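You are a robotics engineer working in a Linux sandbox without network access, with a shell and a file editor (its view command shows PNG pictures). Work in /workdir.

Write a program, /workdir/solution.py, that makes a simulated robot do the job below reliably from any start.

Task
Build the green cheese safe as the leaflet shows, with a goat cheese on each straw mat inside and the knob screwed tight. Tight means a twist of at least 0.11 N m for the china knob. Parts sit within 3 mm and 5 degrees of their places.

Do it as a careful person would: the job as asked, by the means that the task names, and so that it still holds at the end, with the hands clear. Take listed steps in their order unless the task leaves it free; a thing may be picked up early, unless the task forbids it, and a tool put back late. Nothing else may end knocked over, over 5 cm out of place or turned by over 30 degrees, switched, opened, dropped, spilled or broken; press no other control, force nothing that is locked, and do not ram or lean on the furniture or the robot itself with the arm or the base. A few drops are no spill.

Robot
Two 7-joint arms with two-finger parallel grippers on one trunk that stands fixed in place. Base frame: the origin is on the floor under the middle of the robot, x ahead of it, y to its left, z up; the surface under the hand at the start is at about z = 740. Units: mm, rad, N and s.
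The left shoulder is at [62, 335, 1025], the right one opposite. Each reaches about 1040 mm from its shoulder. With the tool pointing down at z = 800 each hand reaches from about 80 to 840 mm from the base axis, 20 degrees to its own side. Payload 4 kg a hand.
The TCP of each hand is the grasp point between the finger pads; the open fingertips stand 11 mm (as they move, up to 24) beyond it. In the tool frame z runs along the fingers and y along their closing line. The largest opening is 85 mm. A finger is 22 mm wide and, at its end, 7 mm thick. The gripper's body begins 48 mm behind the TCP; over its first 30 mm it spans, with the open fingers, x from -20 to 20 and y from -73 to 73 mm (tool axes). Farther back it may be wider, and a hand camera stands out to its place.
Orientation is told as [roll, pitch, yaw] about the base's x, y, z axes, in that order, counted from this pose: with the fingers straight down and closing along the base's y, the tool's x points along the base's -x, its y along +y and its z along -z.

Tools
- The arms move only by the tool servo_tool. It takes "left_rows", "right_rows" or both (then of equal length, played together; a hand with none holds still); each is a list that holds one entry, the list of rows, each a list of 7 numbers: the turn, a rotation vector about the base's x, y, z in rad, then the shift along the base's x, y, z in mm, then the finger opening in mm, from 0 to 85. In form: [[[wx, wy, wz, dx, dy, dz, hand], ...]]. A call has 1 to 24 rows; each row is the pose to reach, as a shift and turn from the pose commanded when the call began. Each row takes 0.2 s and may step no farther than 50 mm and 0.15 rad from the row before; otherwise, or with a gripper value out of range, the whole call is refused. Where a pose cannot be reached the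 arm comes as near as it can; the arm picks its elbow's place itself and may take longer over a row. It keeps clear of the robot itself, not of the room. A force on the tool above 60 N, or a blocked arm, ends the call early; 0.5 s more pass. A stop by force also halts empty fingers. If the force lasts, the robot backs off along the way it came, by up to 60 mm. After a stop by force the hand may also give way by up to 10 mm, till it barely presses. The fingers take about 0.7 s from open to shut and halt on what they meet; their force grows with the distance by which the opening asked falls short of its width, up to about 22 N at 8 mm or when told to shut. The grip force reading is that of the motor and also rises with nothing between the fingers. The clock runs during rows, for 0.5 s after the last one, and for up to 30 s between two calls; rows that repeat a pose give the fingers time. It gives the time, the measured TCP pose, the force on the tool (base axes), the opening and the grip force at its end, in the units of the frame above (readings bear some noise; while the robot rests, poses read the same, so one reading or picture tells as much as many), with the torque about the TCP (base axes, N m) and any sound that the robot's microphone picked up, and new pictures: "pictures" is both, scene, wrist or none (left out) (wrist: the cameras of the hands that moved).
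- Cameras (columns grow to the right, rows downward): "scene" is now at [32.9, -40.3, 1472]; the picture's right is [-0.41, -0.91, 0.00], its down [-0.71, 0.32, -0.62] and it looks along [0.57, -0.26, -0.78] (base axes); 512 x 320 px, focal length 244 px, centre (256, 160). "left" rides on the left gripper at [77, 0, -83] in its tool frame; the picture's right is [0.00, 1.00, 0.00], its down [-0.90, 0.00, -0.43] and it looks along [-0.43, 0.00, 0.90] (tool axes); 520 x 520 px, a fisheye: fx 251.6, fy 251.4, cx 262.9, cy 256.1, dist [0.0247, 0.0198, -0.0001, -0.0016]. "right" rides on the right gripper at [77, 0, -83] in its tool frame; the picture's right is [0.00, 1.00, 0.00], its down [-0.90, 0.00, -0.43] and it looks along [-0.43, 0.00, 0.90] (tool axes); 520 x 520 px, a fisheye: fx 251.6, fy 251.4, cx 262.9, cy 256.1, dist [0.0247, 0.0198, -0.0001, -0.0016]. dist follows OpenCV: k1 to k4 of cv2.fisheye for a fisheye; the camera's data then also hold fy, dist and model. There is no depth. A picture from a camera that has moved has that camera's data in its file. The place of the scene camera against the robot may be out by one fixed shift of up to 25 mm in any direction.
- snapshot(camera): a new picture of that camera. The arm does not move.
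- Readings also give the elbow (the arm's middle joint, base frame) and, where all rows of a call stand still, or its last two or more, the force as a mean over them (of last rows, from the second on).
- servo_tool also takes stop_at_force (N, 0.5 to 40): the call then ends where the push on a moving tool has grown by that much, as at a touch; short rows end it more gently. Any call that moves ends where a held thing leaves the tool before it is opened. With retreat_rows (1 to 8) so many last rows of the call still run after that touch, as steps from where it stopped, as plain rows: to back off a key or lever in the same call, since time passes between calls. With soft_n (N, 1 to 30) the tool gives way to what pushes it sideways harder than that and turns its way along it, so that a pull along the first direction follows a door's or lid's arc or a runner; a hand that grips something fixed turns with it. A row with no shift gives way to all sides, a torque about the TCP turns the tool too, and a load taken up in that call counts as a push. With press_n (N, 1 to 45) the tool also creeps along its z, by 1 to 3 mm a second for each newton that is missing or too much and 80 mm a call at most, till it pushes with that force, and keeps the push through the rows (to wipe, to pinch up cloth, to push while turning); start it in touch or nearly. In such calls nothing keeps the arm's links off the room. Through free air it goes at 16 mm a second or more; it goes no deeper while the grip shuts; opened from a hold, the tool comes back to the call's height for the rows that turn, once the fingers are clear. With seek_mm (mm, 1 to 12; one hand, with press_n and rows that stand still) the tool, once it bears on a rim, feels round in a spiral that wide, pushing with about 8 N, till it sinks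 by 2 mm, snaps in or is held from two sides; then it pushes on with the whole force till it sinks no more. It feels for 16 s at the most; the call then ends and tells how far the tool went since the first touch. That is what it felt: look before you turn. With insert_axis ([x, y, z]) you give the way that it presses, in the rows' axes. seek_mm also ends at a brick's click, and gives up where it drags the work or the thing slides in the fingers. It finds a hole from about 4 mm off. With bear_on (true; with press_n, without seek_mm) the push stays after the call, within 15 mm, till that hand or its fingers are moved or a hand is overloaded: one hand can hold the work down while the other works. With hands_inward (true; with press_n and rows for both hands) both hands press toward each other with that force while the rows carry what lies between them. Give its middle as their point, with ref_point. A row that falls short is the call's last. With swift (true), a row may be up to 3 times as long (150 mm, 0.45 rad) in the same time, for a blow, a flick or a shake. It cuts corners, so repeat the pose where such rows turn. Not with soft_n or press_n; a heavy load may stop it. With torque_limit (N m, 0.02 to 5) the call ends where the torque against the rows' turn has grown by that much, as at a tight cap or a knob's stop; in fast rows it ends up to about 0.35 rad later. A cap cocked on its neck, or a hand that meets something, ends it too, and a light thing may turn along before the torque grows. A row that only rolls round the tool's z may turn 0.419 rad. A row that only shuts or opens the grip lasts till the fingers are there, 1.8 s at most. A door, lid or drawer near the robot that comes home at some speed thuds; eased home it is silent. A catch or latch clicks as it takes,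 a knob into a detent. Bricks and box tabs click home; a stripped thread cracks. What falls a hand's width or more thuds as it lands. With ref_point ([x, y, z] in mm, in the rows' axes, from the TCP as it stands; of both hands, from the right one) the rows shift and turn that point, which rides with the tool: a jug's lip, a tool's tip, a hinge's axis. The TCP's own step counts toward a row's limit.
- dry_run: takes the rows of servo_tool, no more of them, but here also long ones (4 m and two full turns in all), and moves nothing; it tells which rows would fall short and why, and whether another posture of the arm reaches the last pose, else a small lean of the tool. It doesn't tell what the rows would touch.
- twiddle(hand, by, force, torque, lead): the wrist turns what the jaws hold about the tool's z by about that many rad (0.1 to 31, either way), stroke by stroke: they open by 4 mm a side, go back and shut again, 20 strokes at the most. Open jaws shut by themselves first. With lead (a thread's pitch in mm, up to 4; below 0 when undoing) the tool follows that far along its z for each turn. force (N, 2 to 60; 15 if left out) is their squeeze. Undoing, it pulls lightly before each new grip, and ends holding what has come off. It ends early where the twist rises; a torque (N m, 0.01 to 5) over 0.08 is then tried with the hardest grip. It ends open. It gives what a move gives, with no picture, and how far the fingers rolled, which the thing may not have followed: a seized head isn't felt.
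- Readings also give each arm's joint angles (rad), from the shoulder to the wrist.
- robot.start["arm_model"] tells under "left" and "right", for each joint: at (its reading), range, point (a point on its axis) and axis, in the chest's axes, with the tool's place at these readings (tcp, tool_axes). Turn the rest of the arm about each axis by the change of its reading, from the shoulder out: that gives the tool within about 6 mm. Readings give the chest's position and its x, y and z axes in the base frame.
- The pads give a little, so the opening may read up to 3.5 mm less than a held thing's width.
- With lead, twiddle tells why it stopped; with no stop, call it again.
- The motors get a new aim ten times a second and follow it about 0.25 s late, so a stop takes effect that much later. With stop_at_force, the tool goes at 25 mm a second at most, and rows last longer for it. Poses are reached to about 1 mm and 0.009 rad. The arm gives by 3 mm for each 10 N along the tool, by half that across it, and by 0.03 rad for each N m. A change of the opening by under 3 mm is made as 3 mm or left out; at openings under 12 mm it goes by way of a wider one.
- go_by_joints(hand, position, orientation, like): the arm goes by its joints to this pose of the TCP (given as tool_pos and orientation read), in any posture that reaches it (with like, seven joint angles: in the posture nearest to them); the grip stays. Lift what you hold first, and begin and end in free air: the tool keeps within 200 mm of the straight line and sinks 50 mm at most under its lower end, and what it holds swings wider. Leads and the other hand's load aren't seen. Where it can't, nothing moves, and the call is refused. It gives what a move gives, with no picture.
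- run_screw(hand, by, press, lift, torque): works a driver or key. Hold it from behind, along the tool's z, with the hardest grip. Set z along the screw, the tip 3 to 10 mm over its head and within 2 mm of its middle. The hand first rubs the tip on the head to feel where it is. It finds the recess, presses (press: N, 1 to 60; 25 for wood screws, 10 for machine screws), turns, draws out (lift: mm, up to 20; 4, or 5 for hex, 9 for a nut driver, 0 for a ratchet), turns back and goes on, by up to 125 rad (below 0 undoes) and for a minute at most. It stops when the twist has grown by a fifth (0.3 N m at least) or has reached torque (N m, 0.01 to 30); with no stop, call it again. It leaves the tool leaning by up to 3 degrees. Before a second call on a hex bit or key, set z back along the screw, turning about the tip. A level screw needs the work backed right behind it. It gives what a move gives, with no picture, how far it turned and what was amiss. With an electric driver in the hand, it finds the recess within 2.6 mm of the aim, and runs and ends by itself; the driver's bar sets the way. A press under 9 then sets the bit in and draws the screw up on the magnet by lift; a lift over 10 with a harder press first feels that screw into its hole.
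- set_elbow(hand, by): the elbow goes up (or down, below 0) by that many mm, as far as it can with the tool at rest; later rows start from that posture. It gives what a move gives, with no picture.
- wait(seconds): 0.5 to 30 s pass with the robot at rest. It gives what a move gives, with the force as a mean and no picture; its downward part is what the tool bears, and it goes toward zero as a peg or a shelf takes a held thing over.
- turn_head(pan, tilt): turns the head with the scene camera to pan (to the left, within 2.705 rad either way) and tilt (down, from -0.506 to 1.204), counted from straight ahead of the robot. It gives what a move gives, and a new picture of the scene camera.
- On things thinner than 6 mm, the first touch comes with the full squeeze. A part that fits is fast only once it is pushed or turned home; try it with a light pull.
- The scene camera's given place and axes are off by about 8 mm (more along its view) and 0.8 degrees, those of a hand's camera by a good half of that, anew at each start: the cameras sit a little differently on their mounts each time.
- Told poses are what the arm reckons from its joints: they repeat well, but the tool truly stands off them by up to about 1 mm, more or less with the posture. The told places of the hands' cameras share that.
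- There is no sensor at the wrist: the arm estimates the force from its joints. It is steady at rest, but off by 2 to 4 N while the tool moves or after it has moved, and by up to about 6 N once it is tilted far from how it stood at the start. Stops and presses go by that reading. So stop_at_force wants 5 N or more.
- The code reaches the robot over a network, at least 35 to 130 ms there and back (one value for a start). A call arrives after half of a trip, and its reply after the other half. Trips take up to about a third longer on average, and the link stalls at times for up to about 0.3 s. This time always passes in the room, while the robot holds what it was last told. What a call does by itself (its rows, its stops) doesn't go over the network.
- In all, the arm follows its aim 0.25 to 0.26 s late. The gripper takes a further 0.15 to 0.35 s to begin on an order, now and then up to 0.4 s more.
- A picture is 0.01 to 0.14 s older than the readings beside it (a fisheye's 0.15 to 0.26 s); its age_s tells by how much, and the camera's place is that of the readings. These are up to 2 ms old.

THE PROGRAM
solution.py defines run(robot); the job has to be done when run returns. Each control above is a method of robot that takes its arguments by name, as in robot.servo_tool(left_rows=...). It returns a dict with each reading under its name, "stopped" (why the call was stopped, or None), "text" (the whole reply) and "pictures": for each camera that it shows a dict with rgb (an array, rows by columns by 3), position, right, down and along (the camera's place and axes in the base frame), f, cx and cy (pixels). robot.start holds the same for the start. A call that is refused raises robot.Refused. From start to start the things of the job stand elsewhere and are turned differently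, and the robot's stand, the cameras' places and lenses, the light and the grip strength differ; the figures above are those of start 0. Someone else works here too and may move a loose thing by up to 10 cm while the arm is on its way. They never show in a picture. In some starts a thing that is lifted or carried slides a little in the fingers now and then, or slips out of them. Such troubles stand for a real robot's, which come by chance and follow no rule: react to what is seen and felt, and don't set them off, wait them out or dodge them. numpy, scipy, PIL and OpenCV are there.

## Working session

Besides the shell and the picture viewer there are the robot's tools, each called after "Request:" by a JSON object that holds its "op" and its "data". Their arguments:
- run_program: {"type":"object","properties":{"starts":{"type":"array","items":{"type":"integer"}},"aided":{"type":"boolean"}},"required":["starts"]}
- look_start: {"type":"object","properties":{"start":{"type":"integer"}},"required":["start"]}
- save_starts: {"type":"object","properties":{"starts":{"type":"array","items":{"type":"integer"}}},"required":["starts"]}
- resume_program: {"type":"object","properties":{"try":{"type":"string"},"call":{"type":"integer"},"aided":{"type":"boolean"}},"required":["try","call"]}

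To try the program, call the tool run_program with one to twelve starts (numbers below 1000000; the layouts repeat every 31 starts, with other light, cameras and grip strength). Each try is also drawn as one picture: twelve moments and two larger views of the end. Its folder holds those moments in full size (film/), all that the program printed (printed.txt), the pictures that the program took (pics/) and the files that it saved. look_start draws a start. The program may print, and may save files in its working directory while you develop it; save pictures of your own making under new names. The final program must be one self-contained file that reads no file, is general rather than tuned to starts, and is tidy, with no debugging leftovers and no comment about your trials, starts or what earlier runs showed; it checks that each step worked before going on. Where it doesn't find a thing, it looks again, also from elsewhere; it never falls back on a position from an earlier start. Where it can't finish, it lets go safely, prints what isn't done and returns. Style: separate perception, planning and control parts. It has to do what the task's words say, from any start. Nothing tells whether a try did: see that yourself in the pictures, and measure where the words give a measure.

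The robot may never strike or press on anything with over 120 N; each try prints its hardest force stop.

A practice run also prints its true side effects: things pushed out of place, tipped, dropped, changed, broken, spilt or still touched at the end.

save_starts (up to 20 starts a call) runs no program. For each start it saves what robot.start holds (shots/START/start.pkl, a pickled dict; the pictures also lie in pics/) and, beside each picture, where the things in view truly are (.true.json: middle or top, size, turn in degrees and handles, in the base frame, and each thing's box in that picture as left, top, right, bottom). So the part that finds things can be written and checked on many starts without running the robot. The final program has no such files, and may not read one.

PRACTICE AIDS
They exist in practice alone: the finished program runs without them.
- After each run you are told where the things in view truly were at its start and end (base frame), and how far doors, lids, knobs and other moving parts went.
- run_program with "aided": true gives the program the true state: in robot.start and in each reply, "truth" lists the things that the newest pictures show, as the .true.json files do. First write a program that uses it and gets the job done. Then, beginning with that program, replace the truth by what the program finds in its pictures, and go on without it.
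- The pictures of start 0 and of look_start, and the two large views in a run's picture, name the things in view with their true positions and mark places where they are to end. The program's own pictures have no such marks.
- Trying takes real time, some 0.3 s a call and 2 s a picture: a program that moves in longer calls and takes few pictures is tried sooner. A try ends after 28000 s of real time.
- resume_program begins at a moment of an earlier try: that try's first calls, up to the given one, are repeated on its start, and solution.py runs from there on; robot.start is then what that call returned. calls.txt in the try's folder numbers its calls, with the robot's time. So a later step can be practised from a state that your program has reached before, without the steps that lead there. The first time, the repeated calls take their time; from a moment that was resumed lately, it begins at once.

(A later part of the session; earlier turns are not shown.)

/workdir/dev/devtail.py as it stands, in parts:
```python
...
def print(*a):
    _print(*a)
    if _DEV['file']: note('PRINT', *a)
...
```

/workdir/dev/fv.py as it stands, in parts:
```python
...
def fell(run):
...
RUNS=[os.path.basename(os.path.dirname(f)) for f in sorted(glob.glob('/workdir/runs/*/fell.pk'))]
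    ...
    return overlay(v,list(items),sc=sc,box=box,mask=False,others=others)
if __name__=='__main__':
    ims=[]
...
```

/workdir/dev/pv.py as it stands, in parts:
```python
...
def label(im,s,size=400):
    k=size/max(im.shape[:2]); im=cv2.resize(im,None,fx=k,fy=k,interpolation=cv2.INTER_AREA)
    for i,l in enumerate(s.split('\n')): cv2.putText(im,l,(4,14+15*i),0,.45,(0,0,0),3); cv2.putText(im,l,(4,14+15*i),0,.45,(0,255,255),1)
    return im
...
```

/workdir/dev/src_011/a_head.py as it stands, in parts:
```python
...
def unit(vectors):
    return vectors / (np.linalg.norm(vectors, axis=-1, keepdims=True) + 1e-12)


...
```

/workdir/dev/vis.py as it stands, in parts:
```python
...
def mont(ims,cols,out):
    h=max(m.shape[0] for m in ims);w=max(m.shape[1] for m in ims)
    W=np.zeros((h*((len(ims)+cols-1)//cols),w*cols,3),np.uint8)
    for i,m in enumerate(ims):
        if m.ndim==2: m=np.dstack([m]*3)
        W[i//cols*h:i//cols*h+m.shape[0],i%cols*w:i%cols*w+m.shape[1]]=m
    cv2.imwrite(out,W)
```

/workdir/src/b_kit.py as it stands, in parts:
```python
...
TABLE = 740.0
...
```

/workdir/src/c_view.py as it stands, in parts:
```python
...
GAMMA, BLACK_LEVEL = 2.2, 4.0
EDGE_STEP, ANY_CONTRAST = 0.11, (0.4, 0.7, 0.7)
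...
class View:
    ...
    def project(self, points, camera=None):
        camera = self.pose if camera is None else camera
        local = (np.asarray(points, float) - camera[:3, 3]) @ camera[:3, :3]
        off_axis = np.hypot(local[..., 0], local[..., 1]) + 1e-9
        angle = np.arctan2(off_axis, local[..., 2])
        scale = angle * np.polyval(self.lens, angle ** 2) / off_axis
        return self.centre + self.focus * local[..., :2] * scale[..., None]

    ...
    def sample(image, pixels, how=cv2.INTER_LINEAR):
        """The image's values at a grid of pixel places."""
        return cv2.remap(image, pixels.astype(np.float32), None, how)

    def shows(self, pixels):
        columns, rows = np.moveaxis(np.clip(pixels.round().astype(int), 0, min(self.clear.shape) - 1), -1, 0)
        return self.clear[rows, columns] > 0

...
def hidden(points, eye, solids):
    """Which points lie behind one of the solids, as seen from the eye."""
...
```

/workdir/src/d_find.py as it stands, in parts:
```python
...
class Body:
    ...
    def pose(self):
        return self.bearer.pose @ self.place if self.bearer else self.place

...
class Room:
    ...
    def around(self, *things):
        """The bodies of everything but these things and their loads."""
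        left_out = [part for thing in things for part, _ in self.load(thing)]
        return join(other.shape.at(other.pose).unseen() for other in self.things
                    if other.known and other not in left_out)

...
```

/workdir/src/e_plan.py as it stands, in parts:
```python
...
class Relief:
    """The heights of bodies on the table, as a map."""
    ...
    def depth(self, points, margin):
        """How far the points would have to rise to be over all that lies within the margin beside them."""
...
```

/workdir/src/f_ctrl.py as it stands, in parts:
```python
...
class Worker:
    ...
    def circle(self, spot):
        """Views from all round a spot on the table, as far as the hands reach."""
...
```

View /workdir/v/a.png

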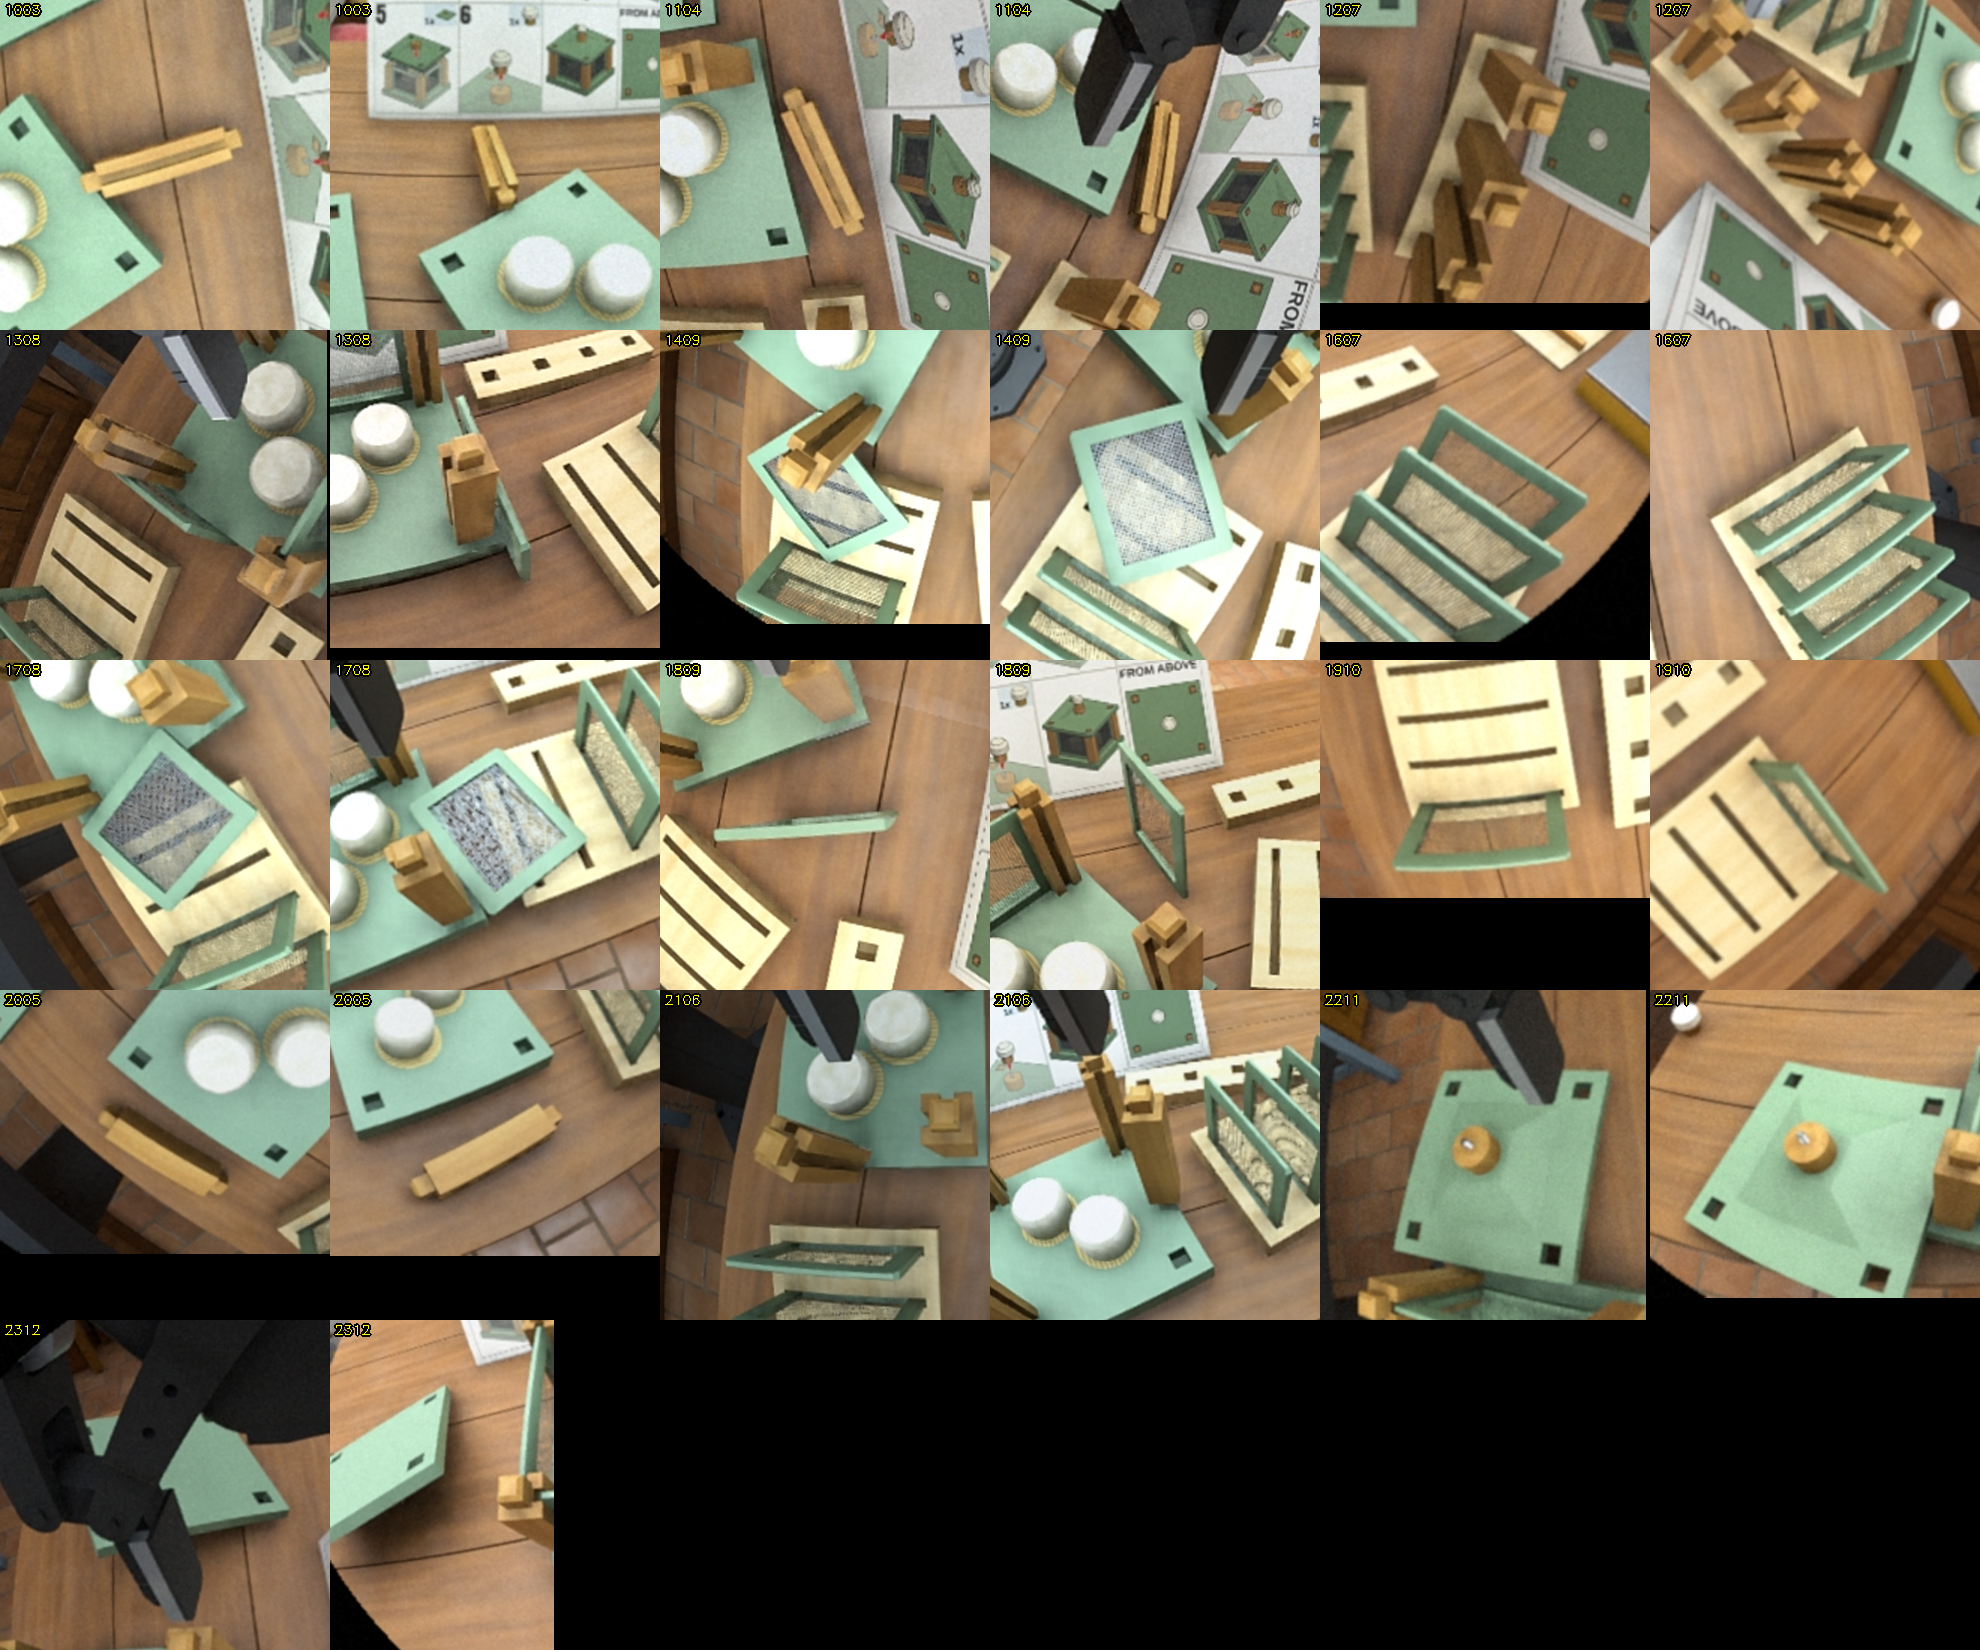

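```bash
cd /workdir/dev; cat > proto.py <<'E'
from fv import *
import time
CLOUD_CELL, CLOUD_REACH, CLOUD_TOP = 2.5, 190, 190
def edge_image(view):
    """For each pixel: how surely it lies on an edge, and the edge's way in the picture."""
    planes = view.planes * np.float32(ANY_CONTRAST) * GAMMA
    across, down = (cv2.Sobel(planes, -1, *order) / 4 for order in ((1, 0), (0, 1)))
    tensor = cv2.GaussianBlur(np.dstack([(across ** 2 - down ** 2).sum(axis=2), 2 * (across * down).sum(axis=2)]), (0, 0), 0.8)
    size, angle = np.sqrt(np.linalg.norm(tensor, axis=2)), np.arctan2(tensor[..., 1], tensor[..., 0]) / 2
    crest = size / (cv2.dilate(size, np.ones((5, 5))) + 1e-6)
    return np.dstack([np.minimum(size / EDGE_STEP, 1) * crest ** 2 * view.clear, -np.sin(angle), np.cos(angle)]).astype(np.float32)
def cloud(views, spot, others):
    steps = np.arange(-CLOUD_REACH, CLOUD_REACH, CLOUD_CELL, dtype=np.float32)
    grid = np.stack(np.meshgrid(steps + spot[0], steps + spot[1], TABLE + np.arange(-5, CLOUD_TOP, CLOUD_CELL), indexing="ij"), axis=-1)
    images = [edge_image(view) for view in views]
    votes = sum(view.sample(image[..., 0], view.project(grid.reshape(len(steps), -1, 3))) for view, image in zip(views, images)).reshape(grid.shape[:3])
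    cells = np.argwhere(votes > 2.2); points = grid[tuple(cells.T)]
    normals, strengths, seen = [], [], []
    for view, image in zip(views, images):
        pixels = view.project(points)
        columns, rows = np.clip(pixels.round().astype(int), 0, 519).T
        edge = image[rows, columns]
        slopes = np.stack([view.project(points + step) - pixels for step in np.eye(3)], axis=1)
        normals.append(unit(slopes[..., 0] * edge[:, 2:] - slopes[..., 1] * edge[:, 1:2]))
        seen.append(view.shows(pixels) & ~hidden(points + 6 * unit(view.pose[:3, 3] - points), view.pose[:3, 3], others.solids))
        strengths.append(edge[:, 0] * seen[-1])
    normals, strengths = np.array(normals), np.array(strengths)
    ways = np.linalg.eigh(np.einsum("vn,vni,vnj->nij", strengths, normals, normals))[1][..., 0]
    support = np.sum(strengths * np.exp(-0.5 * (np.sum(normals * ways, axis=2) / 0.15) ** 2), axis=0)
    merit = (support - 1.5) / (np.sum(seen, axis=0) - 1.5).clip(2.5)
    volume = np.zeros(grid.shape[:3], np.float32); volume[tuple(cells.T)] = merit
    from scipy.ndimage import maximum_filter
    peak = maximum_filter(volume, (1, 1, 7))[tuple(cells.T)]
    relief = Relief(others); relief.depth(points[:1], 4); c = relief.cells(points)
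    keep = (merit > 0.4) & (merit >= 0.9 * peak) & (points[:, 2] > relief.maps[4][c[:, 0], c[:, 1]] + 3.5)
    print('cells', len(cells), 'kept', keep.sum())
    return points[keep], ways[keep], merit[keep]
if __name__=='__main__':
    ims=[]
    for run in (sys.argv[1:] or RUNS):
        R,th,over,near,T=fell(run); t=time.time(); s=th.last_seen[:3,3]
        P,W,M=cloud(near,s,R.around()); print(run,round(time.time()-t,1))
        im=np.full((380,380,3),255,np.uint8)
        for _,c in R.around().solids: cv2.polylines(im,[cv2.convexHull((190-(c-s)[:,1::-1]).round().astype(np.int32))],True,(200,200,200))
        for p,w,m in zip(P,W,M):
            col=cv2.applyColorMap(np.uint8([[min(255,(p[2]-740)*1.6)]]),cv2.COLORMAP_TURBO)[0,0].tolist(); q=190-(p-s)[1::-1]; d=w[1::-1]*2
            cv2.line(im,tuple((q-d).round().astype(int)),tuple((q+d).round().astype(int)),col)
        cv2.circle(im,tuple((190-(T['centre']-s)[1::-1]).round().astype(int)),4,(255,0,255),-1)
        ims.append(label(im,run[9:]+' '+th.name,380))
    mont(ims,5,'/workdir/v/a.png')
E
python3 proto.py | tr '\n' ';'
```

```text
cells 109084 kept 1761;017_start1003 6.3;cells 157215 kept 1973;017_start1104 8.5;cells 87296 kept 1617;018_start1207 3.9;cells 158258 kept 1758;018_start1308 8.3;cells 119394 kept 1892;018_start1409 6.1;cells 123436 kept 2090;018_start1607 6.0;cells 145044 kept 1984;018_start1708 7.2;cells 139547 kept 1885;018_start1809 6.8;cells 126776 kept 2964;018_start1910 6.0;cells 98988 kept 1211;018_start2005 4.8;cells 171595 kept 1539;018_start2106 8.3;cells 131165 kept 1851;018_start2211 5.6;cells 210536 kept 1719;018_start2312 9.5;
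```

View /workdir/v/a.png

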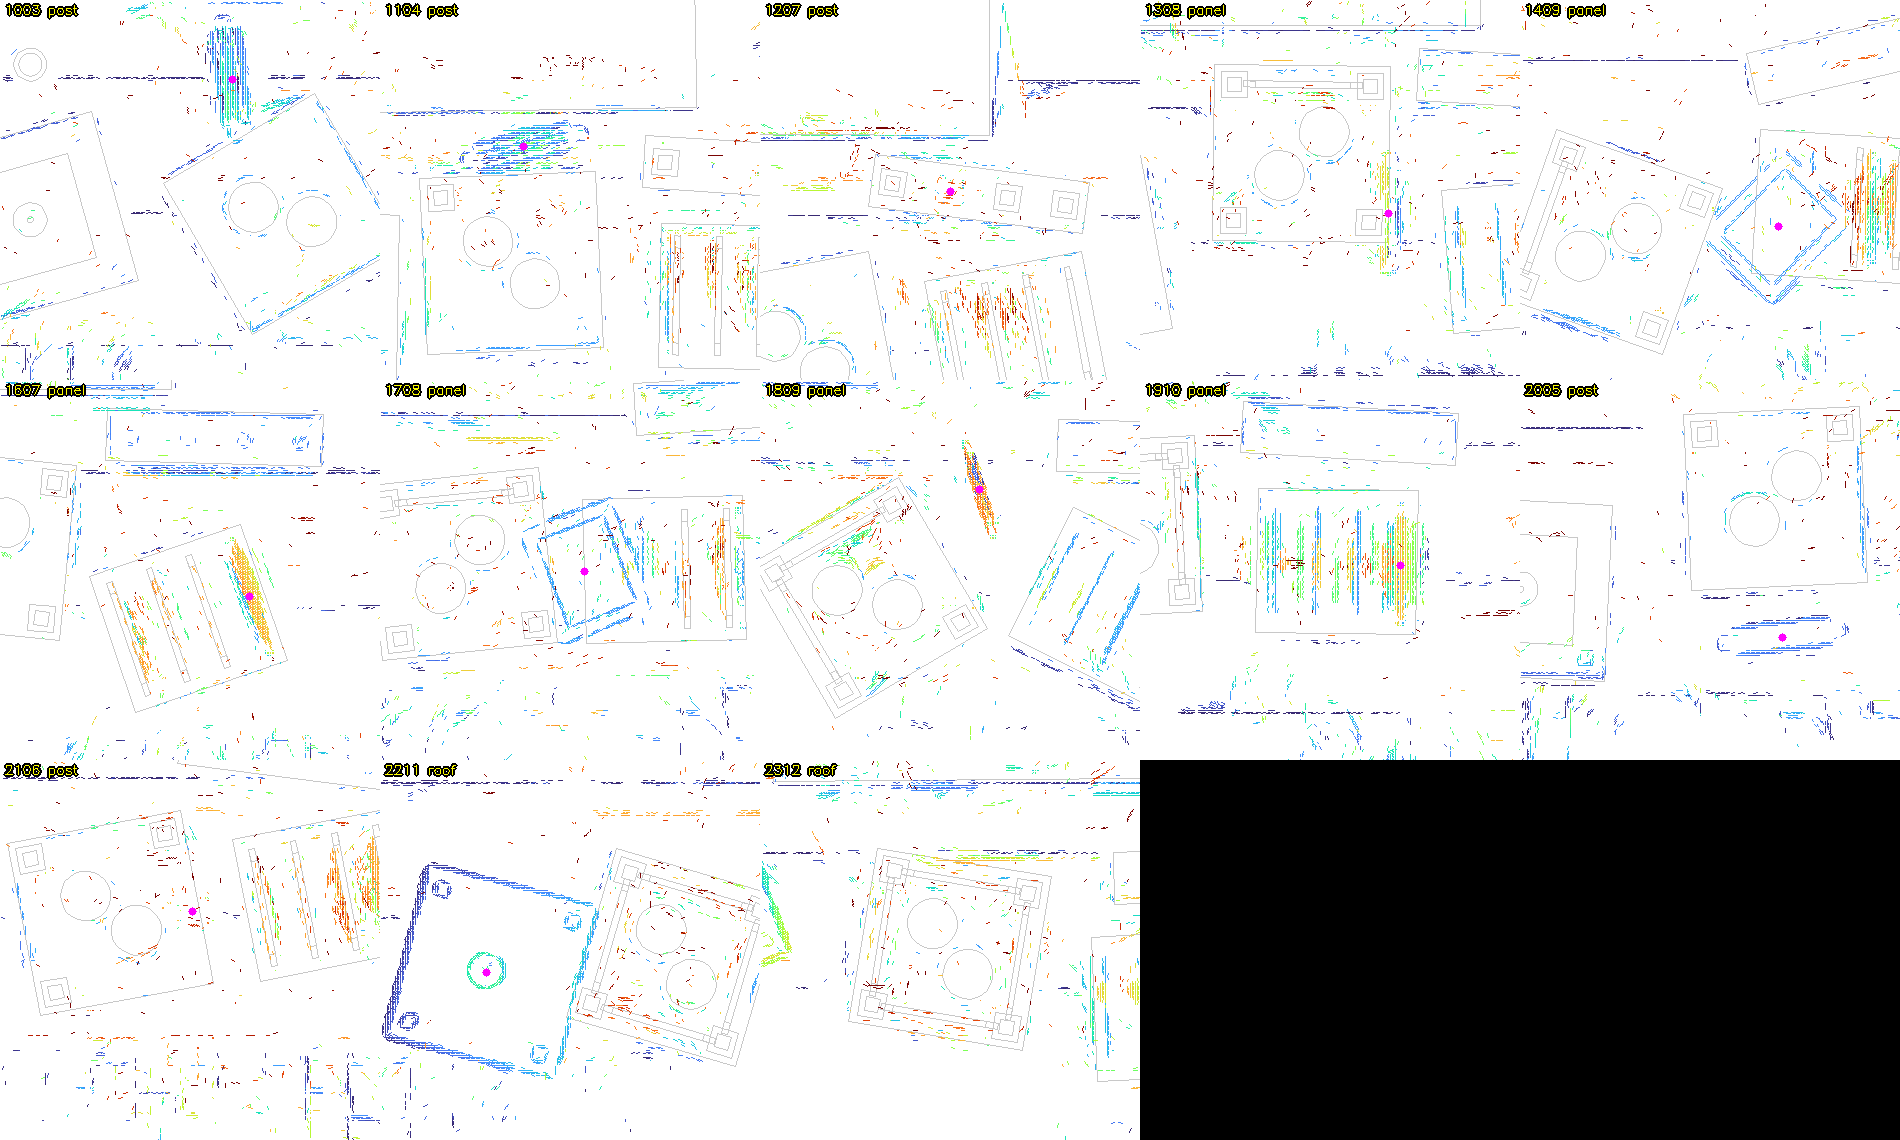

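```bash
cd /workdir && wc -l src/*.py && cat src/a_head.py src/b_kit.py
```

```text
  119 src/a_head.py
  137 src/b_kit.py
  293 src/c_view.py
  342 src/d_find.py
  312 src/e_plan.py
  435 src/f_ctrl.py
  146 src/g_job.py
 1784 total
"""Builds the cheese safe: cheeses on the mats, posts, panels, roof, knob screwed tight.

Parts of this file: geometry, the kit, perception, planning, control, the job.
Units are mm, rad and N; poses are 4x4 matrices in the robot's base frame.
"""
import functools
import itertools
from collections import namedtuple

import cv2
import numpy as np
from scipy.spatial import ConvexHull
from scipy.spatial.transform import Rotation, Slerp


# =====================================================================================
# Geometry
# =====================================================================================

UP = np.array([0.0, 0.0, 1.0])
QUARTER = np.pi / 2
TOOL_DOWN = np.diag([-1.0, 1.0, -1.0])


def frame(place=(0, 0, 0), turn=None):
    pose = np.eye(4)
    pose[:3, 3] = place
    if turn is not None:
        pose[:3, :3] = turn
    return pose


def spin(vector):
    return Rotation.from_rotvec(np.asarray(vector, float)).as_matrix()


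def flat(x, y, z=0.0, yaw=0.0):
    """A level pose."""
    return frame((x, y, z), spin(yaw * UP))


def turned(yaw):
    return flat(0, 0, 0, yaw)


def twist(six):
    """The pose given by a shift and a rotation vector."""
    return frame(six[:3], spin(six[3:]))


def inverse(pose):
    return frame(-pose[:3, :3].T @ pose[:3, 3], pose[:3, :3].T)


def carry(pose, points):
    return np.asarray(points, float) @ pose[:3, :3].T + pose[:3, 3]


def shifted(pose, by):
    return frame(pose[:3, 3] + by, pose[:3, :3])


def raised(pose, by):
    return shifted(pose, by * UP)


def levelled(pose, z):
    return flat(*pose[:2, 3], z, yaw_of(pose))


def tool_pose(x, y, z, yaw=0.0, lean=0.0):
    """A tool that points down, but for a lean about the fingers' closing line."""
    return frame((x, y, z), spin(yaw * UP) @ spin((0, -lean, 0)) @ TOOL_DOWN)


def wrap(angle, period=2 * np.pi):
    return (angle + period / 2) % period - period / 2


def yaw_of(pose):
    return float(np.arctan2(pose[1, 0], pose[0, 0]))


def tilt_of(pose):
    return float(np.arccos(np.clip(pose[2, 2], -1, 1)))


def turn_between(start, end):
    return Rotation.from_matrix(end[:3, :3] @ start[:3, :3].T).as_rotvec()


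def distance(one, other):
    """The distance of two poses as seen from above."""
    return float(np.linalg.norm(one[:2, 3] - other[:2, 3]))


def unit(vectors):
    return vectors / (np.linalg.norm(vectors, axis=-1, keepdims=True) + 1e-12)


def degrees(start, end, step):
    return np.radians(np.arange(start, end, step))


def slab(*levels):
    """Corners of stacked rectangles, each given as (height, half length, half width)."""
    return np.array([(i * a, j * b, z) for z, a, b in levels for i in (-1, 1) for j in (-1, 1)], float)


def ring(radius, z, sides=24):
    angles = np.arange(sides) * 2 * np.pi / sides
    return np.column_stack([radius * np.cos(angles), radius * np.sin(angles), np.full(sides, float(z))])


def lathe(*levels):
    """Corners of a round body, given as (height, radius) pairs."""
    return np.vstack([ring(radius, z) for z, radius in levels])


# =====================================================================================
# The kit: sizes and outlines of its parts
# =====================================================================================

TABLE = 740.0
FLOOR_HEIGHT = 28.0
PLATE_HALF = 88.0
POST_OFFSET = 68.0
POST_BODY = 100.0
TENON = 14.0
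PANEL_HEIGHT = 99.0
HOLDER_HEIGHT, RACK_SEAT = 20.0, 5.0
ROOF_PLATE, BOSS_TOP, STUD_TOP = 12.0, 45.0, 57.0
CORNERS = [(i * POST_OFFSET, j * POST_OFFSET) for i, j in ((-1, -1), (1, -1), (1, 1), (-1, 1))]

# How lightness, green against red, and blue against green rise on leaving a part's outline.
GREEN = (0.0, -1.0, 0.0)
WOOD = (0.0, 0.0, 1.0)
WHITE = (0.0, -0.3, -1.0)
PALE = (-0.4, -1.0, 0.0)
DARK = (0.5, 0.0, 0.0)
UNSEEN = (0.0, 0.0, 0.0)

# An edge is cut into runs: middle, half span, the two faces' normals, outward side, cue, sharpness.
MIDDLE, SPAN, FACE_A, FACE_B, OUTWARD, CUE = (slice(k, k + 3) for k in range(0, 18, 3))
SHARP = 18
RUN_LENGTH = 7.0


def edge_runs(start, end, face_a, face_b, outward, cue, sharp):
    count = max(1, int(round(np.linalg.norm(end - start) / RUN_LENGTH)))
    step = (end - start) / count
    return [np.r_[start + step * (k + 0.5), step * 0.35, face_a, face_b, outward, cue, sharp] for k in range(count)]


class Shape:
    """Convex solids, and the edges by which they and their markings show in a picture."""

    def __init__(self, runs=(), solids=()):
        self.runs = np.array(runs, float).reshape(-1, SHARP + 1)
        self.solids = list(solids)

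    @classmethod
    def solid(cls, corners, cue, creases=False):
        hull = ConvexHull(corners)
        planes, runs = hull.equations, []
        for one, others in enumerate(hull.neighbors):
            for other in others:
                a, b = planes[one, :3], planes[other, :3]
                if other > one and a @ b < 0.9999 and any(cue):
                    ends = hull.points[np.intersect1d(hull.simplices[one], hull.simplices[other])]
                    runs += edge_runs(*ends, a, b, unit(a + b), cue, creases and a @ b < 0.8)
        return cls(runs, [(np.unique(planes.round(5) + 0.0, axis=0), hull.points[hull.vertices])])

    @classmethod
    def marking(cls, outline, cue):
        """A level figure whose corners run anticlockwise."""
        runs = []
        for start, end in zip(outline, np.roll(outline, -1, axis=0)):
            runs += edge_runs(start, end, UP, -UP, unit(np.cross(end - start, UP)), cue, False)
        return cls(runs)

    def __add__(self, other):
        return Shape(np.vstack([self.runs, other.runs]), self.solids + other.solids)

    def at(self, pose):
        turn, runs = pose[:3, :3], self.runs.copy()
        runs[:, MIDDLE] = carry(pose, runs[:, MIDDLE])
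        for part in (SPAN, FACE_A, FACE_B, OUTWARD):
            runs[:, part] = runs[:, part] @ turn.T
        return Shape(runs, [(planes @ inverse(pose), carry(pose, corners)) for planes, corners in self.solids])

    def uncued(self):
        """The same shape, to be known by any contrast along its edges."""
        runs = self.runs.copy()
        runs[:, CUE] = 0
        return Shape(runs, self.solids)

    def unseen(self):
        """The same bodies as a mere hindrance to the view."""
        return Shape((), self.solids)


def square_hole(x, y, z, half):
    return Shape.marking(np.array([(x + i * half, y + j * half, z)
                                   for i, j in ((-1, -1), (1, -1), (1, 1), (-1, 1))]), DARK)


def join(shapes):
    return sum(shapes, Shape())


def window_frame(outer, half, low, high, depth):
    """A flat solid in the x-z plane with an oblong window through it."""
    rim, runs, bars = np.array([(-half, 0, low), (half, 0, low), (half, 0, high), (-half, 0, high)]), [], []
    for start, end in zip(rim, np.roll(rim, -1, axis=0)):
        inward, faces = np.cross(unit(end - start), (0, 1, 0)), np.array([(0, -1, 0), (0, 1, 0)])
        for face in faces:
            runs += edge_runs(start + depth * face, end + depth * face, face, inward, unit(face + inward), GREEN, True)
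        beyond = outer[(outer - start) @ inward < 0]
        bars += Shape.solid(np.vstack([beyond, start + depth * faces, end + depth * faces]), UNSEEN).solids
    return Shape(np.vstack([Shape.solid(outer, GREEN, True).runs, runs]), bars)


def plate(height, hole):
    return (Shape.solid(slab((0, PLATE_HALF, PLATE_HALF), (height, PLATE_HALF, PLATE_HALF)), GREEN, True)
            + join(square_hole(x, y, height, hole / 2) for x, y in CORNERS))


# Each thing has its origin in the middle of the face on which it rests. A post's is in its lower
# shoulder, and its grooves face +x and +y. The leaflet's is in its front foot, and it leans toward +x.
FLOOR = plate(FLOOR_HEIGHT, 14.6)
CHEESE = Shape.solid(lathe((0, 20.5), (5, 25), (27, 25), (32, 20.5)), WHITE)
POST = (Shape.solid(slab((0, 13, 13), (POST_BODY, 13, 13)), WOOD, True)
        + Shape.solid(slab((POST_BODY, 7, 7), (POST_BODY + 10, 7, 7), (POST_BODY + TENON, 5, 5)), WOOD)
        + Shape.solid(slab((-TENON, 5, 5), (0, 7, 7)), UNSEEN))
PANEL = window_frame(slab((0, 56, 1.7), (4, 59.5, 3), (95, 59.5, 3), (PANEL_HEIGHT, 56, 1.7)), 47.5, 12, 87, 3)
ROOF = (plate(ROOF_PLATE, 16.0) + Shape.solid(slab((ROOF_PLATE, 54, 54), (29, 20, 20)), UNSEEN)
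        + Shape.solid(lathe((29, 17), (BOSS_TOP, 17)), WOOD)
        + Shape.solid(lathe((BOSS_TOP, 3), (STUD_TOP, 3)), UNSEEN))
KNOB = (Shape.solid(lathe((15, 15), (18, 16.5), (28, 16.5), (34, 11.3)), WHITE)
        + Shape.solid(lathe((0, 11.5), (15, 11.5)), UNSEEN))
HOLDER = Shape.solid(slab((0, 26, 108), (HOLDER_HEIGHT, 26, 108)), PALE, True)
RACK = Shape.solid(slab((0, 72, 80), (24, 72, 80)), PALE, True)
LEAFLET = Shape.solid(slab((0, 96, 210), (265, 2, 210)) + (96, 0, 0), WHITE)

POST_SLOTS = [flat(0, y, HOLDER_HEIGHT) for y in (-87, -29, 29, 87)]
PANEL_SLOTS = [flat(0, y, RACK_SEAT) for y in (-63, -21, 21, 63)]

# The parts' places on the floor, and the knob's on the roof.
MAT_PLACES = [flat(22 * side, 22 * side, FLOOR_HEIGHT) for side in (-1, 1)]
POST_PLACES = [turned(k * QUARTER) @ flat(-POST_OFFSET, -POST_OFFSET, FLOOR_HEIGHT) for k in range(4)]
PANEL_PLACES = [turned(k * QUARTER) @ flat(0, -POST_OFFSET, FLOOR_HEIGHT) for k in range(4)]
ROOF_PLACE = flat(0, 0, FLOOR_HEIGHT + POST_BODY)
KNOB_PLACE = flat(0, 0, BOSS_TOP)
```

```bash
cd /workdir && cat src/c_view.py
```

```text
# =====================================================================================
# Perception
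# =====================================================================================

CHANNELS = np.array([[1 / 3, 1 / 3, 1 / 3], [-1, 1, 0], [0, -1, 1]], np.float32)
LIGHT, GREENNESS, BLUENESS = range(3)
GAMMA, BLACK_LEVEL = 2.2, 4.0
EDGE_STEP, ANY_CONTRAST = 0.11, (0.4, 0.7, 0.7)
STRAY_COST, SEEN_WELL = 1.5, 0.52


def finger_length(opening):
    """How far the fingertips stand beyond the TCP; they swing on an arc as they shut."""
    return float(np.sqrt(57.15 ** 2 - (opening / 2 - 5) ** 2) - 32.4)


def gripper_blocks(opening):
    """The corners of blocks that enclose the palm, the links and the fingers, in the tool frame."""
    inner, tip = opening / 2, finger_length(opening)
    blocks = [slab((-90, 30, 42), (-54, 14, 36))]
    for side in (-1, 1):
        def corners(*levels):
            return np.array([(x, side * y, z) for z, wide, near, far in levels
                             for x in (-wide, wide) for y in (near, far)], float)
        blocks.append(corners((tip, 11, inner, inner + 7.5), (tip - 38, 11, inner, inner + 15)))
        blocks.append(corners((tip - 38, 14, inner + 1, inner + 20), (tip - 48, 19.5, inner + 1, inner + 31),
                              (-70, 19.5, 10, 73)))
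    return blocks


class View:
    """One picture from a hand's camera, with the blocks of the grippers in the room.

    Its mount is a shared record of that camera's error.
    """

    def __init__(self, picture, blocks, mount):
        axes = np.column_stack([picture["right"], picture["down"], picture["along"]])
        self.told = frame(picture["position"], Rotation.from_matrix(axes).as_matrix())
        self.blocks, self.mount = blocks, mount
        self.focus = np.array([picture["f"], picture["fy"]])
        self.centre = np.array([picture["cx"], picture["cy"]])
        self.lens = np.r_[np.asarray(picture["dist"])[::-1], 1.0]
        self.rgb = cv2.GaussianBlur((255 * (picture["rgb"] / 255) ** GAMMA).astype(np.float32), (0, 0), 0.6)
        self.planes = np.log(self.rgb + BLACK_LEVEL) @ CHANNELS.T / GAMMA
        self.clear = self.clear_pixels()

    @property
    def pose(self):
        return self.told @ twist(self.mount)

    def project(self, points, camera=None):
        camera = self.pose if camera is None else camera
        local = (np.asarray(points, float) - camera[:3, 3]) @ camera[:3, :3]
        off_axis = np.hypot(local[..., 0], local[..., 1]) + 1e-9
        angle = np.arctan2(off_axis, local[..., 2])
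        scale = angle * np.polyval(self.lens, angle ** 2) / off_axis
        return self.centre + self.focus * local[..., :2] * scale[..., None]

    def clear_pixels(self):
        """Where the picture shows the room, rather than a gripper or the rim of the lens."""
        clear = np.zeros(self.rgb.shape[:2], np.uint8)
        cv2.circle(clear, tuple(int(c) for c in self.centre), int(1.1 * self.focus[0]), 1, -1)
        clear[:3] = clear[-3:] = clear[:, :3] = clear[:, -3:] = 0
        gripper = np.zeros_like(clear)
        for block in self.blocks:
            if carry(inverse(self.pose), block)[:, 2].min() > 0:
                cv2.fillConvexPoly(gripper, cv2.convexHull(self.project(block).round().astype(np.int32)), 1)
        slack = 5 if self.mount.any() else 29
        return clear & (1 - cv2.dilate(gripper, np.ones((slack, slack), np.uint8)))

    @staticmethod
    def sample(image, pixels, how=cv2.INTER_LINEAR):
        """The image's values at a grid of pixel places."""
        return cv2.remap(image, pixels.astype(np.float32), None, how)

    def shows(self, pixels):
        columns, rows = np.moveaxis(np.clip(pixels.round().astype(int), 0, min(self.clear.shape) - 1), -1, 0)
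        return self.clear[rows, columns] > 0

    def colours(self, points, others):
        """The channels' values at points in the room, and which of these the view shows."""
        pixels = self.project(points)
        seen = self.shows(pixels) & ~hidden(points, self.pose[:3, 3], others.solids)
        return self.sample(self.planes, pixels[None])[0], seen


def hidden(points, eye, solids):
    """Which points lie behind one of the solids, as seen from the eye."""
    behind = np.zeros(len(points), bool)
    rays = points - eye
    for planes, _ in solids:
        outside = planes[:, :3] @ eye + planes[:, 3] + 0.25
        rate = rays @ planes[:, :3].T
        crossing = -outside / np.where(np.abs(rate) < 1e-9, 1e-9, rate)
        enter = np.where(rate < 0, crossing, 0).max(axis=1)
        leave = np.where(rate >= 0, crossing, 1).min(axis=1)
        behind |= enter < np.minimum(leave, 1)
    return behind


def visible_runs(view, shape, pose, others):
    """The runs of a shape that the view should show, and which of them are creases within its outline."""
    eye = carry(inverse(pose), view.pose[:3, 3])
    runs = shape.runs
    sight = unit(eye - runs[:, MIDDLE])
    facing_a, facing_b = (np.sum(sight * runs[:, face], axis=1) for face in (FACE_A, FACE_B))
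    crease = (facing_a > 0.15) & (facing_b > 0.15) & (runs[:, SHARP] > 0)
    keep = (facing_a * facing_b < 0) | crease
    runs, crease = runs[keep], crease[keep]
    if len(runs):
        places = carry(pose, runs[:, MIDDLE])
        keep = view.shows(view.project(places)) & ~hidden(runs[:, MIDDLE], eye, shape.solids)
        keep &= ~hidden(places, view.pose[:3, 3], others.solids)
        runs, crease = runs[keep], crease[keep]
    return runs, crease


def edge_profiles(view, runs, crease, pose, reach):
    """For each run: its pixel, its normal in the picture, and the strength of an edge at offsets along that."""
    camera = inverse(pose) @ view.pose
    middle = view.project(runs[:, MIDDLE], camera)
    span = view.project(runs[:, MIDDLE] + runs[:, SPAN], camera) - middle
    normal = unit(span[:, ::-1] * (1, -1))
    outward = view.project(runs[:, MIDDLE] + runs[:, OUTWARD], camera) - middle
    normal *= np.where(np.sum(outward * normal, axis=1) < 0, -1, 1)[:, None]
    offsets = np.arange(-reach - 1.5, reach + 1.6, 0.5)
    across = middle[:, None] + offsets[:, None] * normal[:, None]
    colours = np.mean([view.sample(view.rgb, across + k * span[:, None]) for k in (-1, -0.5, 0, 0.5, 1)], axis=0)
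    level = cv2.blur(colours, (17, 1), borderType=cv2.BORDER_REPLICATE)[:, 2:-2] + BLACK_LEVEL
    step = (colours[:, 4:] - colours[:, :-4]) / level @ CHANNELS.T
    cued = runs[:, CUE].any(axis=1) & ~crease
    strength = np.where(cued[:, None], np.einsum("ntc,nc->nt", step, runs[:, CUE]),
                        np.linalg.norm(step * ANY_CONTRAST, axis=2))
    strength *= view.shows(across[:, 2:-2]) * (np.linalg.norm(span, axis=1) > 0.25)[:, None]
    return middle, normal, offsets[2:-2], strength


class Match:
    """The edges that one view shows near those of a shape."""

    def __init__(self, view, shape, pose, others, reach):
        self.view = view
        runs, crease = visible_runs(view, shape, pose, others)
        if reach > 3:
            runs, crease = runs[~crease], crease[~crease]
        self.points, self.outline, self.weight = runs[:, MIDDLE], ~crease, np.zeros(len(runs))
        self.pixels = self.normal = np.zeros((len(runs), 2))
        if len(runs):
            middle, self.normal, offsets, strength = edge_profiles(view, runs, crease, pose, reach)
            left, here, right = strength[:, :-2], strength[:, 1:-1], strength[:, 2:]
            peaks = (here >= left) & (here > right) & (here > 0.4 * EDGE_STEP)
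            merit = peaks * here * np.exp(-0.5 * (offsets[1:-1] / reach) ** 2)
            best = (np.arange(len(runs)), merit.argmax(axis=1))
            bend = np.minimum(left[best] - 2 * here[best] + right[best], -1e-9)
            found = offsets[1:-1][best[1]] + np.clip(0.25 * (left[best] - right[best]) / bend, -0.25, 0.25)
            self.pixels = middle + found[:, None] * self.normal
            self.weight = peaks[best] * np.minimum(here[best] / EDGE_STEP, 1.0)

    def misses(self, pose, camera=None):
        """By how many pixels the shape's edges lie off the seen ones."""
        return np.sum((self.view.project(carry(pose, self.points), camera) - self.pixels) * self.normal, axis=1)


def robust_solve(misses, weight, start, spread, scale):
    """Least squares that discounts misses beyond the scale; the unknowns are expected within their spread of 0."""
    values = np.array(start, float)
    for _ in range(4):
        now = misses(values)
        slopes = np.column_stack([(misses(values + 1e-3 * step) - now) / 1e-3 for step in np.diag(spread)])
        trust = weight / (1 + (now / scale) ** 2)
        normal = slopes.T @ (slopes * trust[:, None]) + np.eye(len(values))
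        values -= spread * np.linalg.solve(normal, slopes.T @ (trust * now) + values / spread)
    return values, spread * np.sqrt(np.diag(np.linalg.inv(normal)))


class Leeway:
    """A pose that is known but roughly. `freedom` gives the spread of its shifts and turns about `pivot`."""

    def __init__(self, pose, freedom, pivot=None):
        self.free = np.flatnonzero(freedom)
        self.spread = np.array(freedom, float)[self.free]
        self.pivot = frame(pose[:3, 3]) if pivot is None else pivot
        self.local = inverse(self.pivot) @ pose
        self.pose, self.change, self.doubt = pose, 0 * self.spread, self.spread

    def posed(self, values):
        six = np.zeros(6)
        six[self.free] = values
        return self.pivot @ twist(six) @ self.local


class Fit(Leeway):
    """A shape laid over pictures, by edges that are sought within ever smaller reaches."""

    def __init__(self, views, shape, pose, freedom, others=Shape(), reaches=(8, 5, 3, 2), pivot=None, guess=0.0):
        super().__init__(pose, freedom, pivot)
        self.views, self.shape, self.others = views, shape, others

        def misses(values):
            there = self.posed(values)
            return np.concatenate([match.misses(there) for match in matches])

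        values = self.spread * guess
        for reach in reaches:
            matches = [Match(view, shape, self.posed(values), others, reach) for view in views]
            weight = np.concatenate([match.weight for match in matches])
            values, self.doubt = robust_solve(misses, weight, values, self.spread, 0.3 * reach)
        self.pose, self.change = self.posed(values), values
        outline = np.concatenate([match.outline for match in matches])
        agreement = weight * np.exp(-0.5 * misses(values) ** 2)
        self.count, self.support = int(outline.sum()), float(agreement[outline].sum())
        self.quality = self.support / max(self.count, 1)
        self.stray = STRAY_COST * np.log1p(np.sum((values / self.spread) ** 2))
        self.merit = agreement.sum() - self.stray
        self.shows = self.quality > SEEN_WELL and self.support > 6

    def match(self, shape=None):
        return Match(self.views[0], shape or self.shape, self.pose, self.others, 2)

    def guesses(self, reach, count):
        """Unlike values, in spreads, at which many edges within the reach would agree with the first view."""
        view, pose = self.views[0], self.posed(0.0)
        runs, crease = visible_runs(view, self.shape, pose, self.others)
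        if not len(runs):
            return []
        middle, normal, offsets, strength = edge_profiles(view, runs, crease, pose, reach)
        crests = (strength >= cv2.dilate(strength, np.ones((1, 7)))) * np.minimum(strength / EDGE_STEP, 1.0)
        crests = cv2.filter2D(crests, -1, np.exp(-0.5 * np.linspace(-2, 2, 13) ** 2)[None])
        slopes = [np.sum((view.project(carry(self.posed(step), runs[:, MIDDLE])) - middle) * normal, axis=1)
                  for step in np.diag(self.spread)]
        trials = np.random.default_rng(0).normal(size=(6000, len(slopes))) * 1.3
        shifts = trials @ slopes
        cells = np.clip(np.round(2 * (shifts - offsets[0])).astype(int), 0, len(offsets) - 1)
        votes = np.minimum(crests[np.arange(len(runs)), cells], 1.0).sum(axis=1)
        votes -= STRAY_COST * np.log1p(np.sum(trials ** 2, axis=1))
        found = []
        for _ in range(count):
            found.append(trials[votes.argmax()])
            votes[np.sqrt(np.mean((shifts - shifts[votes.argmax()]) ** 2, axis=1)) < 2.5] = -np.inf
        return found


def near_fits(view, shape, pose, freedom, others, pivot=None):
    """Fits in one near view, from the expected pose and from guesses round it; the best first."""
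    fit = functools.partial(Fit, [view], shape, pose, freedom, others, (3, 2, 2), pivot)
    expected = fit()
    return sorted([expected] + [fit(guess) for guess in expected.guesses(30, 4)], key=lambda each: -each.merit)


def adjust(ties):
    """Solves for things and cameras together; gives the share of the edges that then agree.

    A tie is a match with the leeway of its thing and the leeway of its camera's error.
    """
    leeways = list(dict.fromkeys(leeway for _, *pair in ties for leeway in pair))
    cuts = np.cumsum([len(leeway.spread) for leeway in leeways])[:-1]

    def misses(values):
        poses = {leeway: leeway.posed(part) for leeway, part in zip(leeways, np.split(values, cuts))}
        return np.concatenate([match.misses(poses[thing], match.view.pose @ poses[error])
                               for match, thing, error in ties])

    spread = np.concatenate([leeway.spread for leeway in leeways])
    values, weight = 0 * spread, np.concatenate([match.weight for match, _, _ in ties])
    for scale in (30, 4, 1):
        values, doubt = robust_solve(misses, weight, values, spread, scale)
    for leeway, part, its_doubt in zip(leeways, np.split(values, cuts), np.split(doubt, cuts)):
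        leeway.pose, leeway.change, leeway.doubt = leeway.posed(part), part, its_doubt
    return np.average(np.abs(misses(values)) < 1.5, weights=weight)


ON_TABLE = (20, 20, 0, 0, 0, 0.2)
ROUND_ON_TABLE = (20, 20, 0, 0, 0, 0)
ROUGHLY = (8, 8, 5, 0.015, 0.015, 0.05)
MOUNT_ERROR = (4, 4, 7, 0.007, 0.007, 0.007)


def calibrate(views, things):
    """Finds a camera's error on its mount from its views of things at rest, given as (shape, rough pose)."""
    error, ties = Leeway(np.eye(4), MOUNT_ERROR), []
    for shape, pose in things:
        leeway = Leeway(pose, ON_TABLE)
        fits = [Fit([view], shape, pose, ROUGHLY, reaches=(14, 9, 5, 3)) for view in views]
        ties += [(fit.match(), leeway, error) for fit in fits if fit.support > 30 and fit.quality > 0.5]
    if len(ties) < 3:
        return False
    agreement = adjust(ties)
    views[0].mount += error.change
    for view in views:
        view.clear = view.clear_pixels()
    note('calibrate', len(ties), error.change, error.doubt[:3], agreement)  #DEV
    return error.doubt[:3].max() < 1.5 and agreement > 0.8
```

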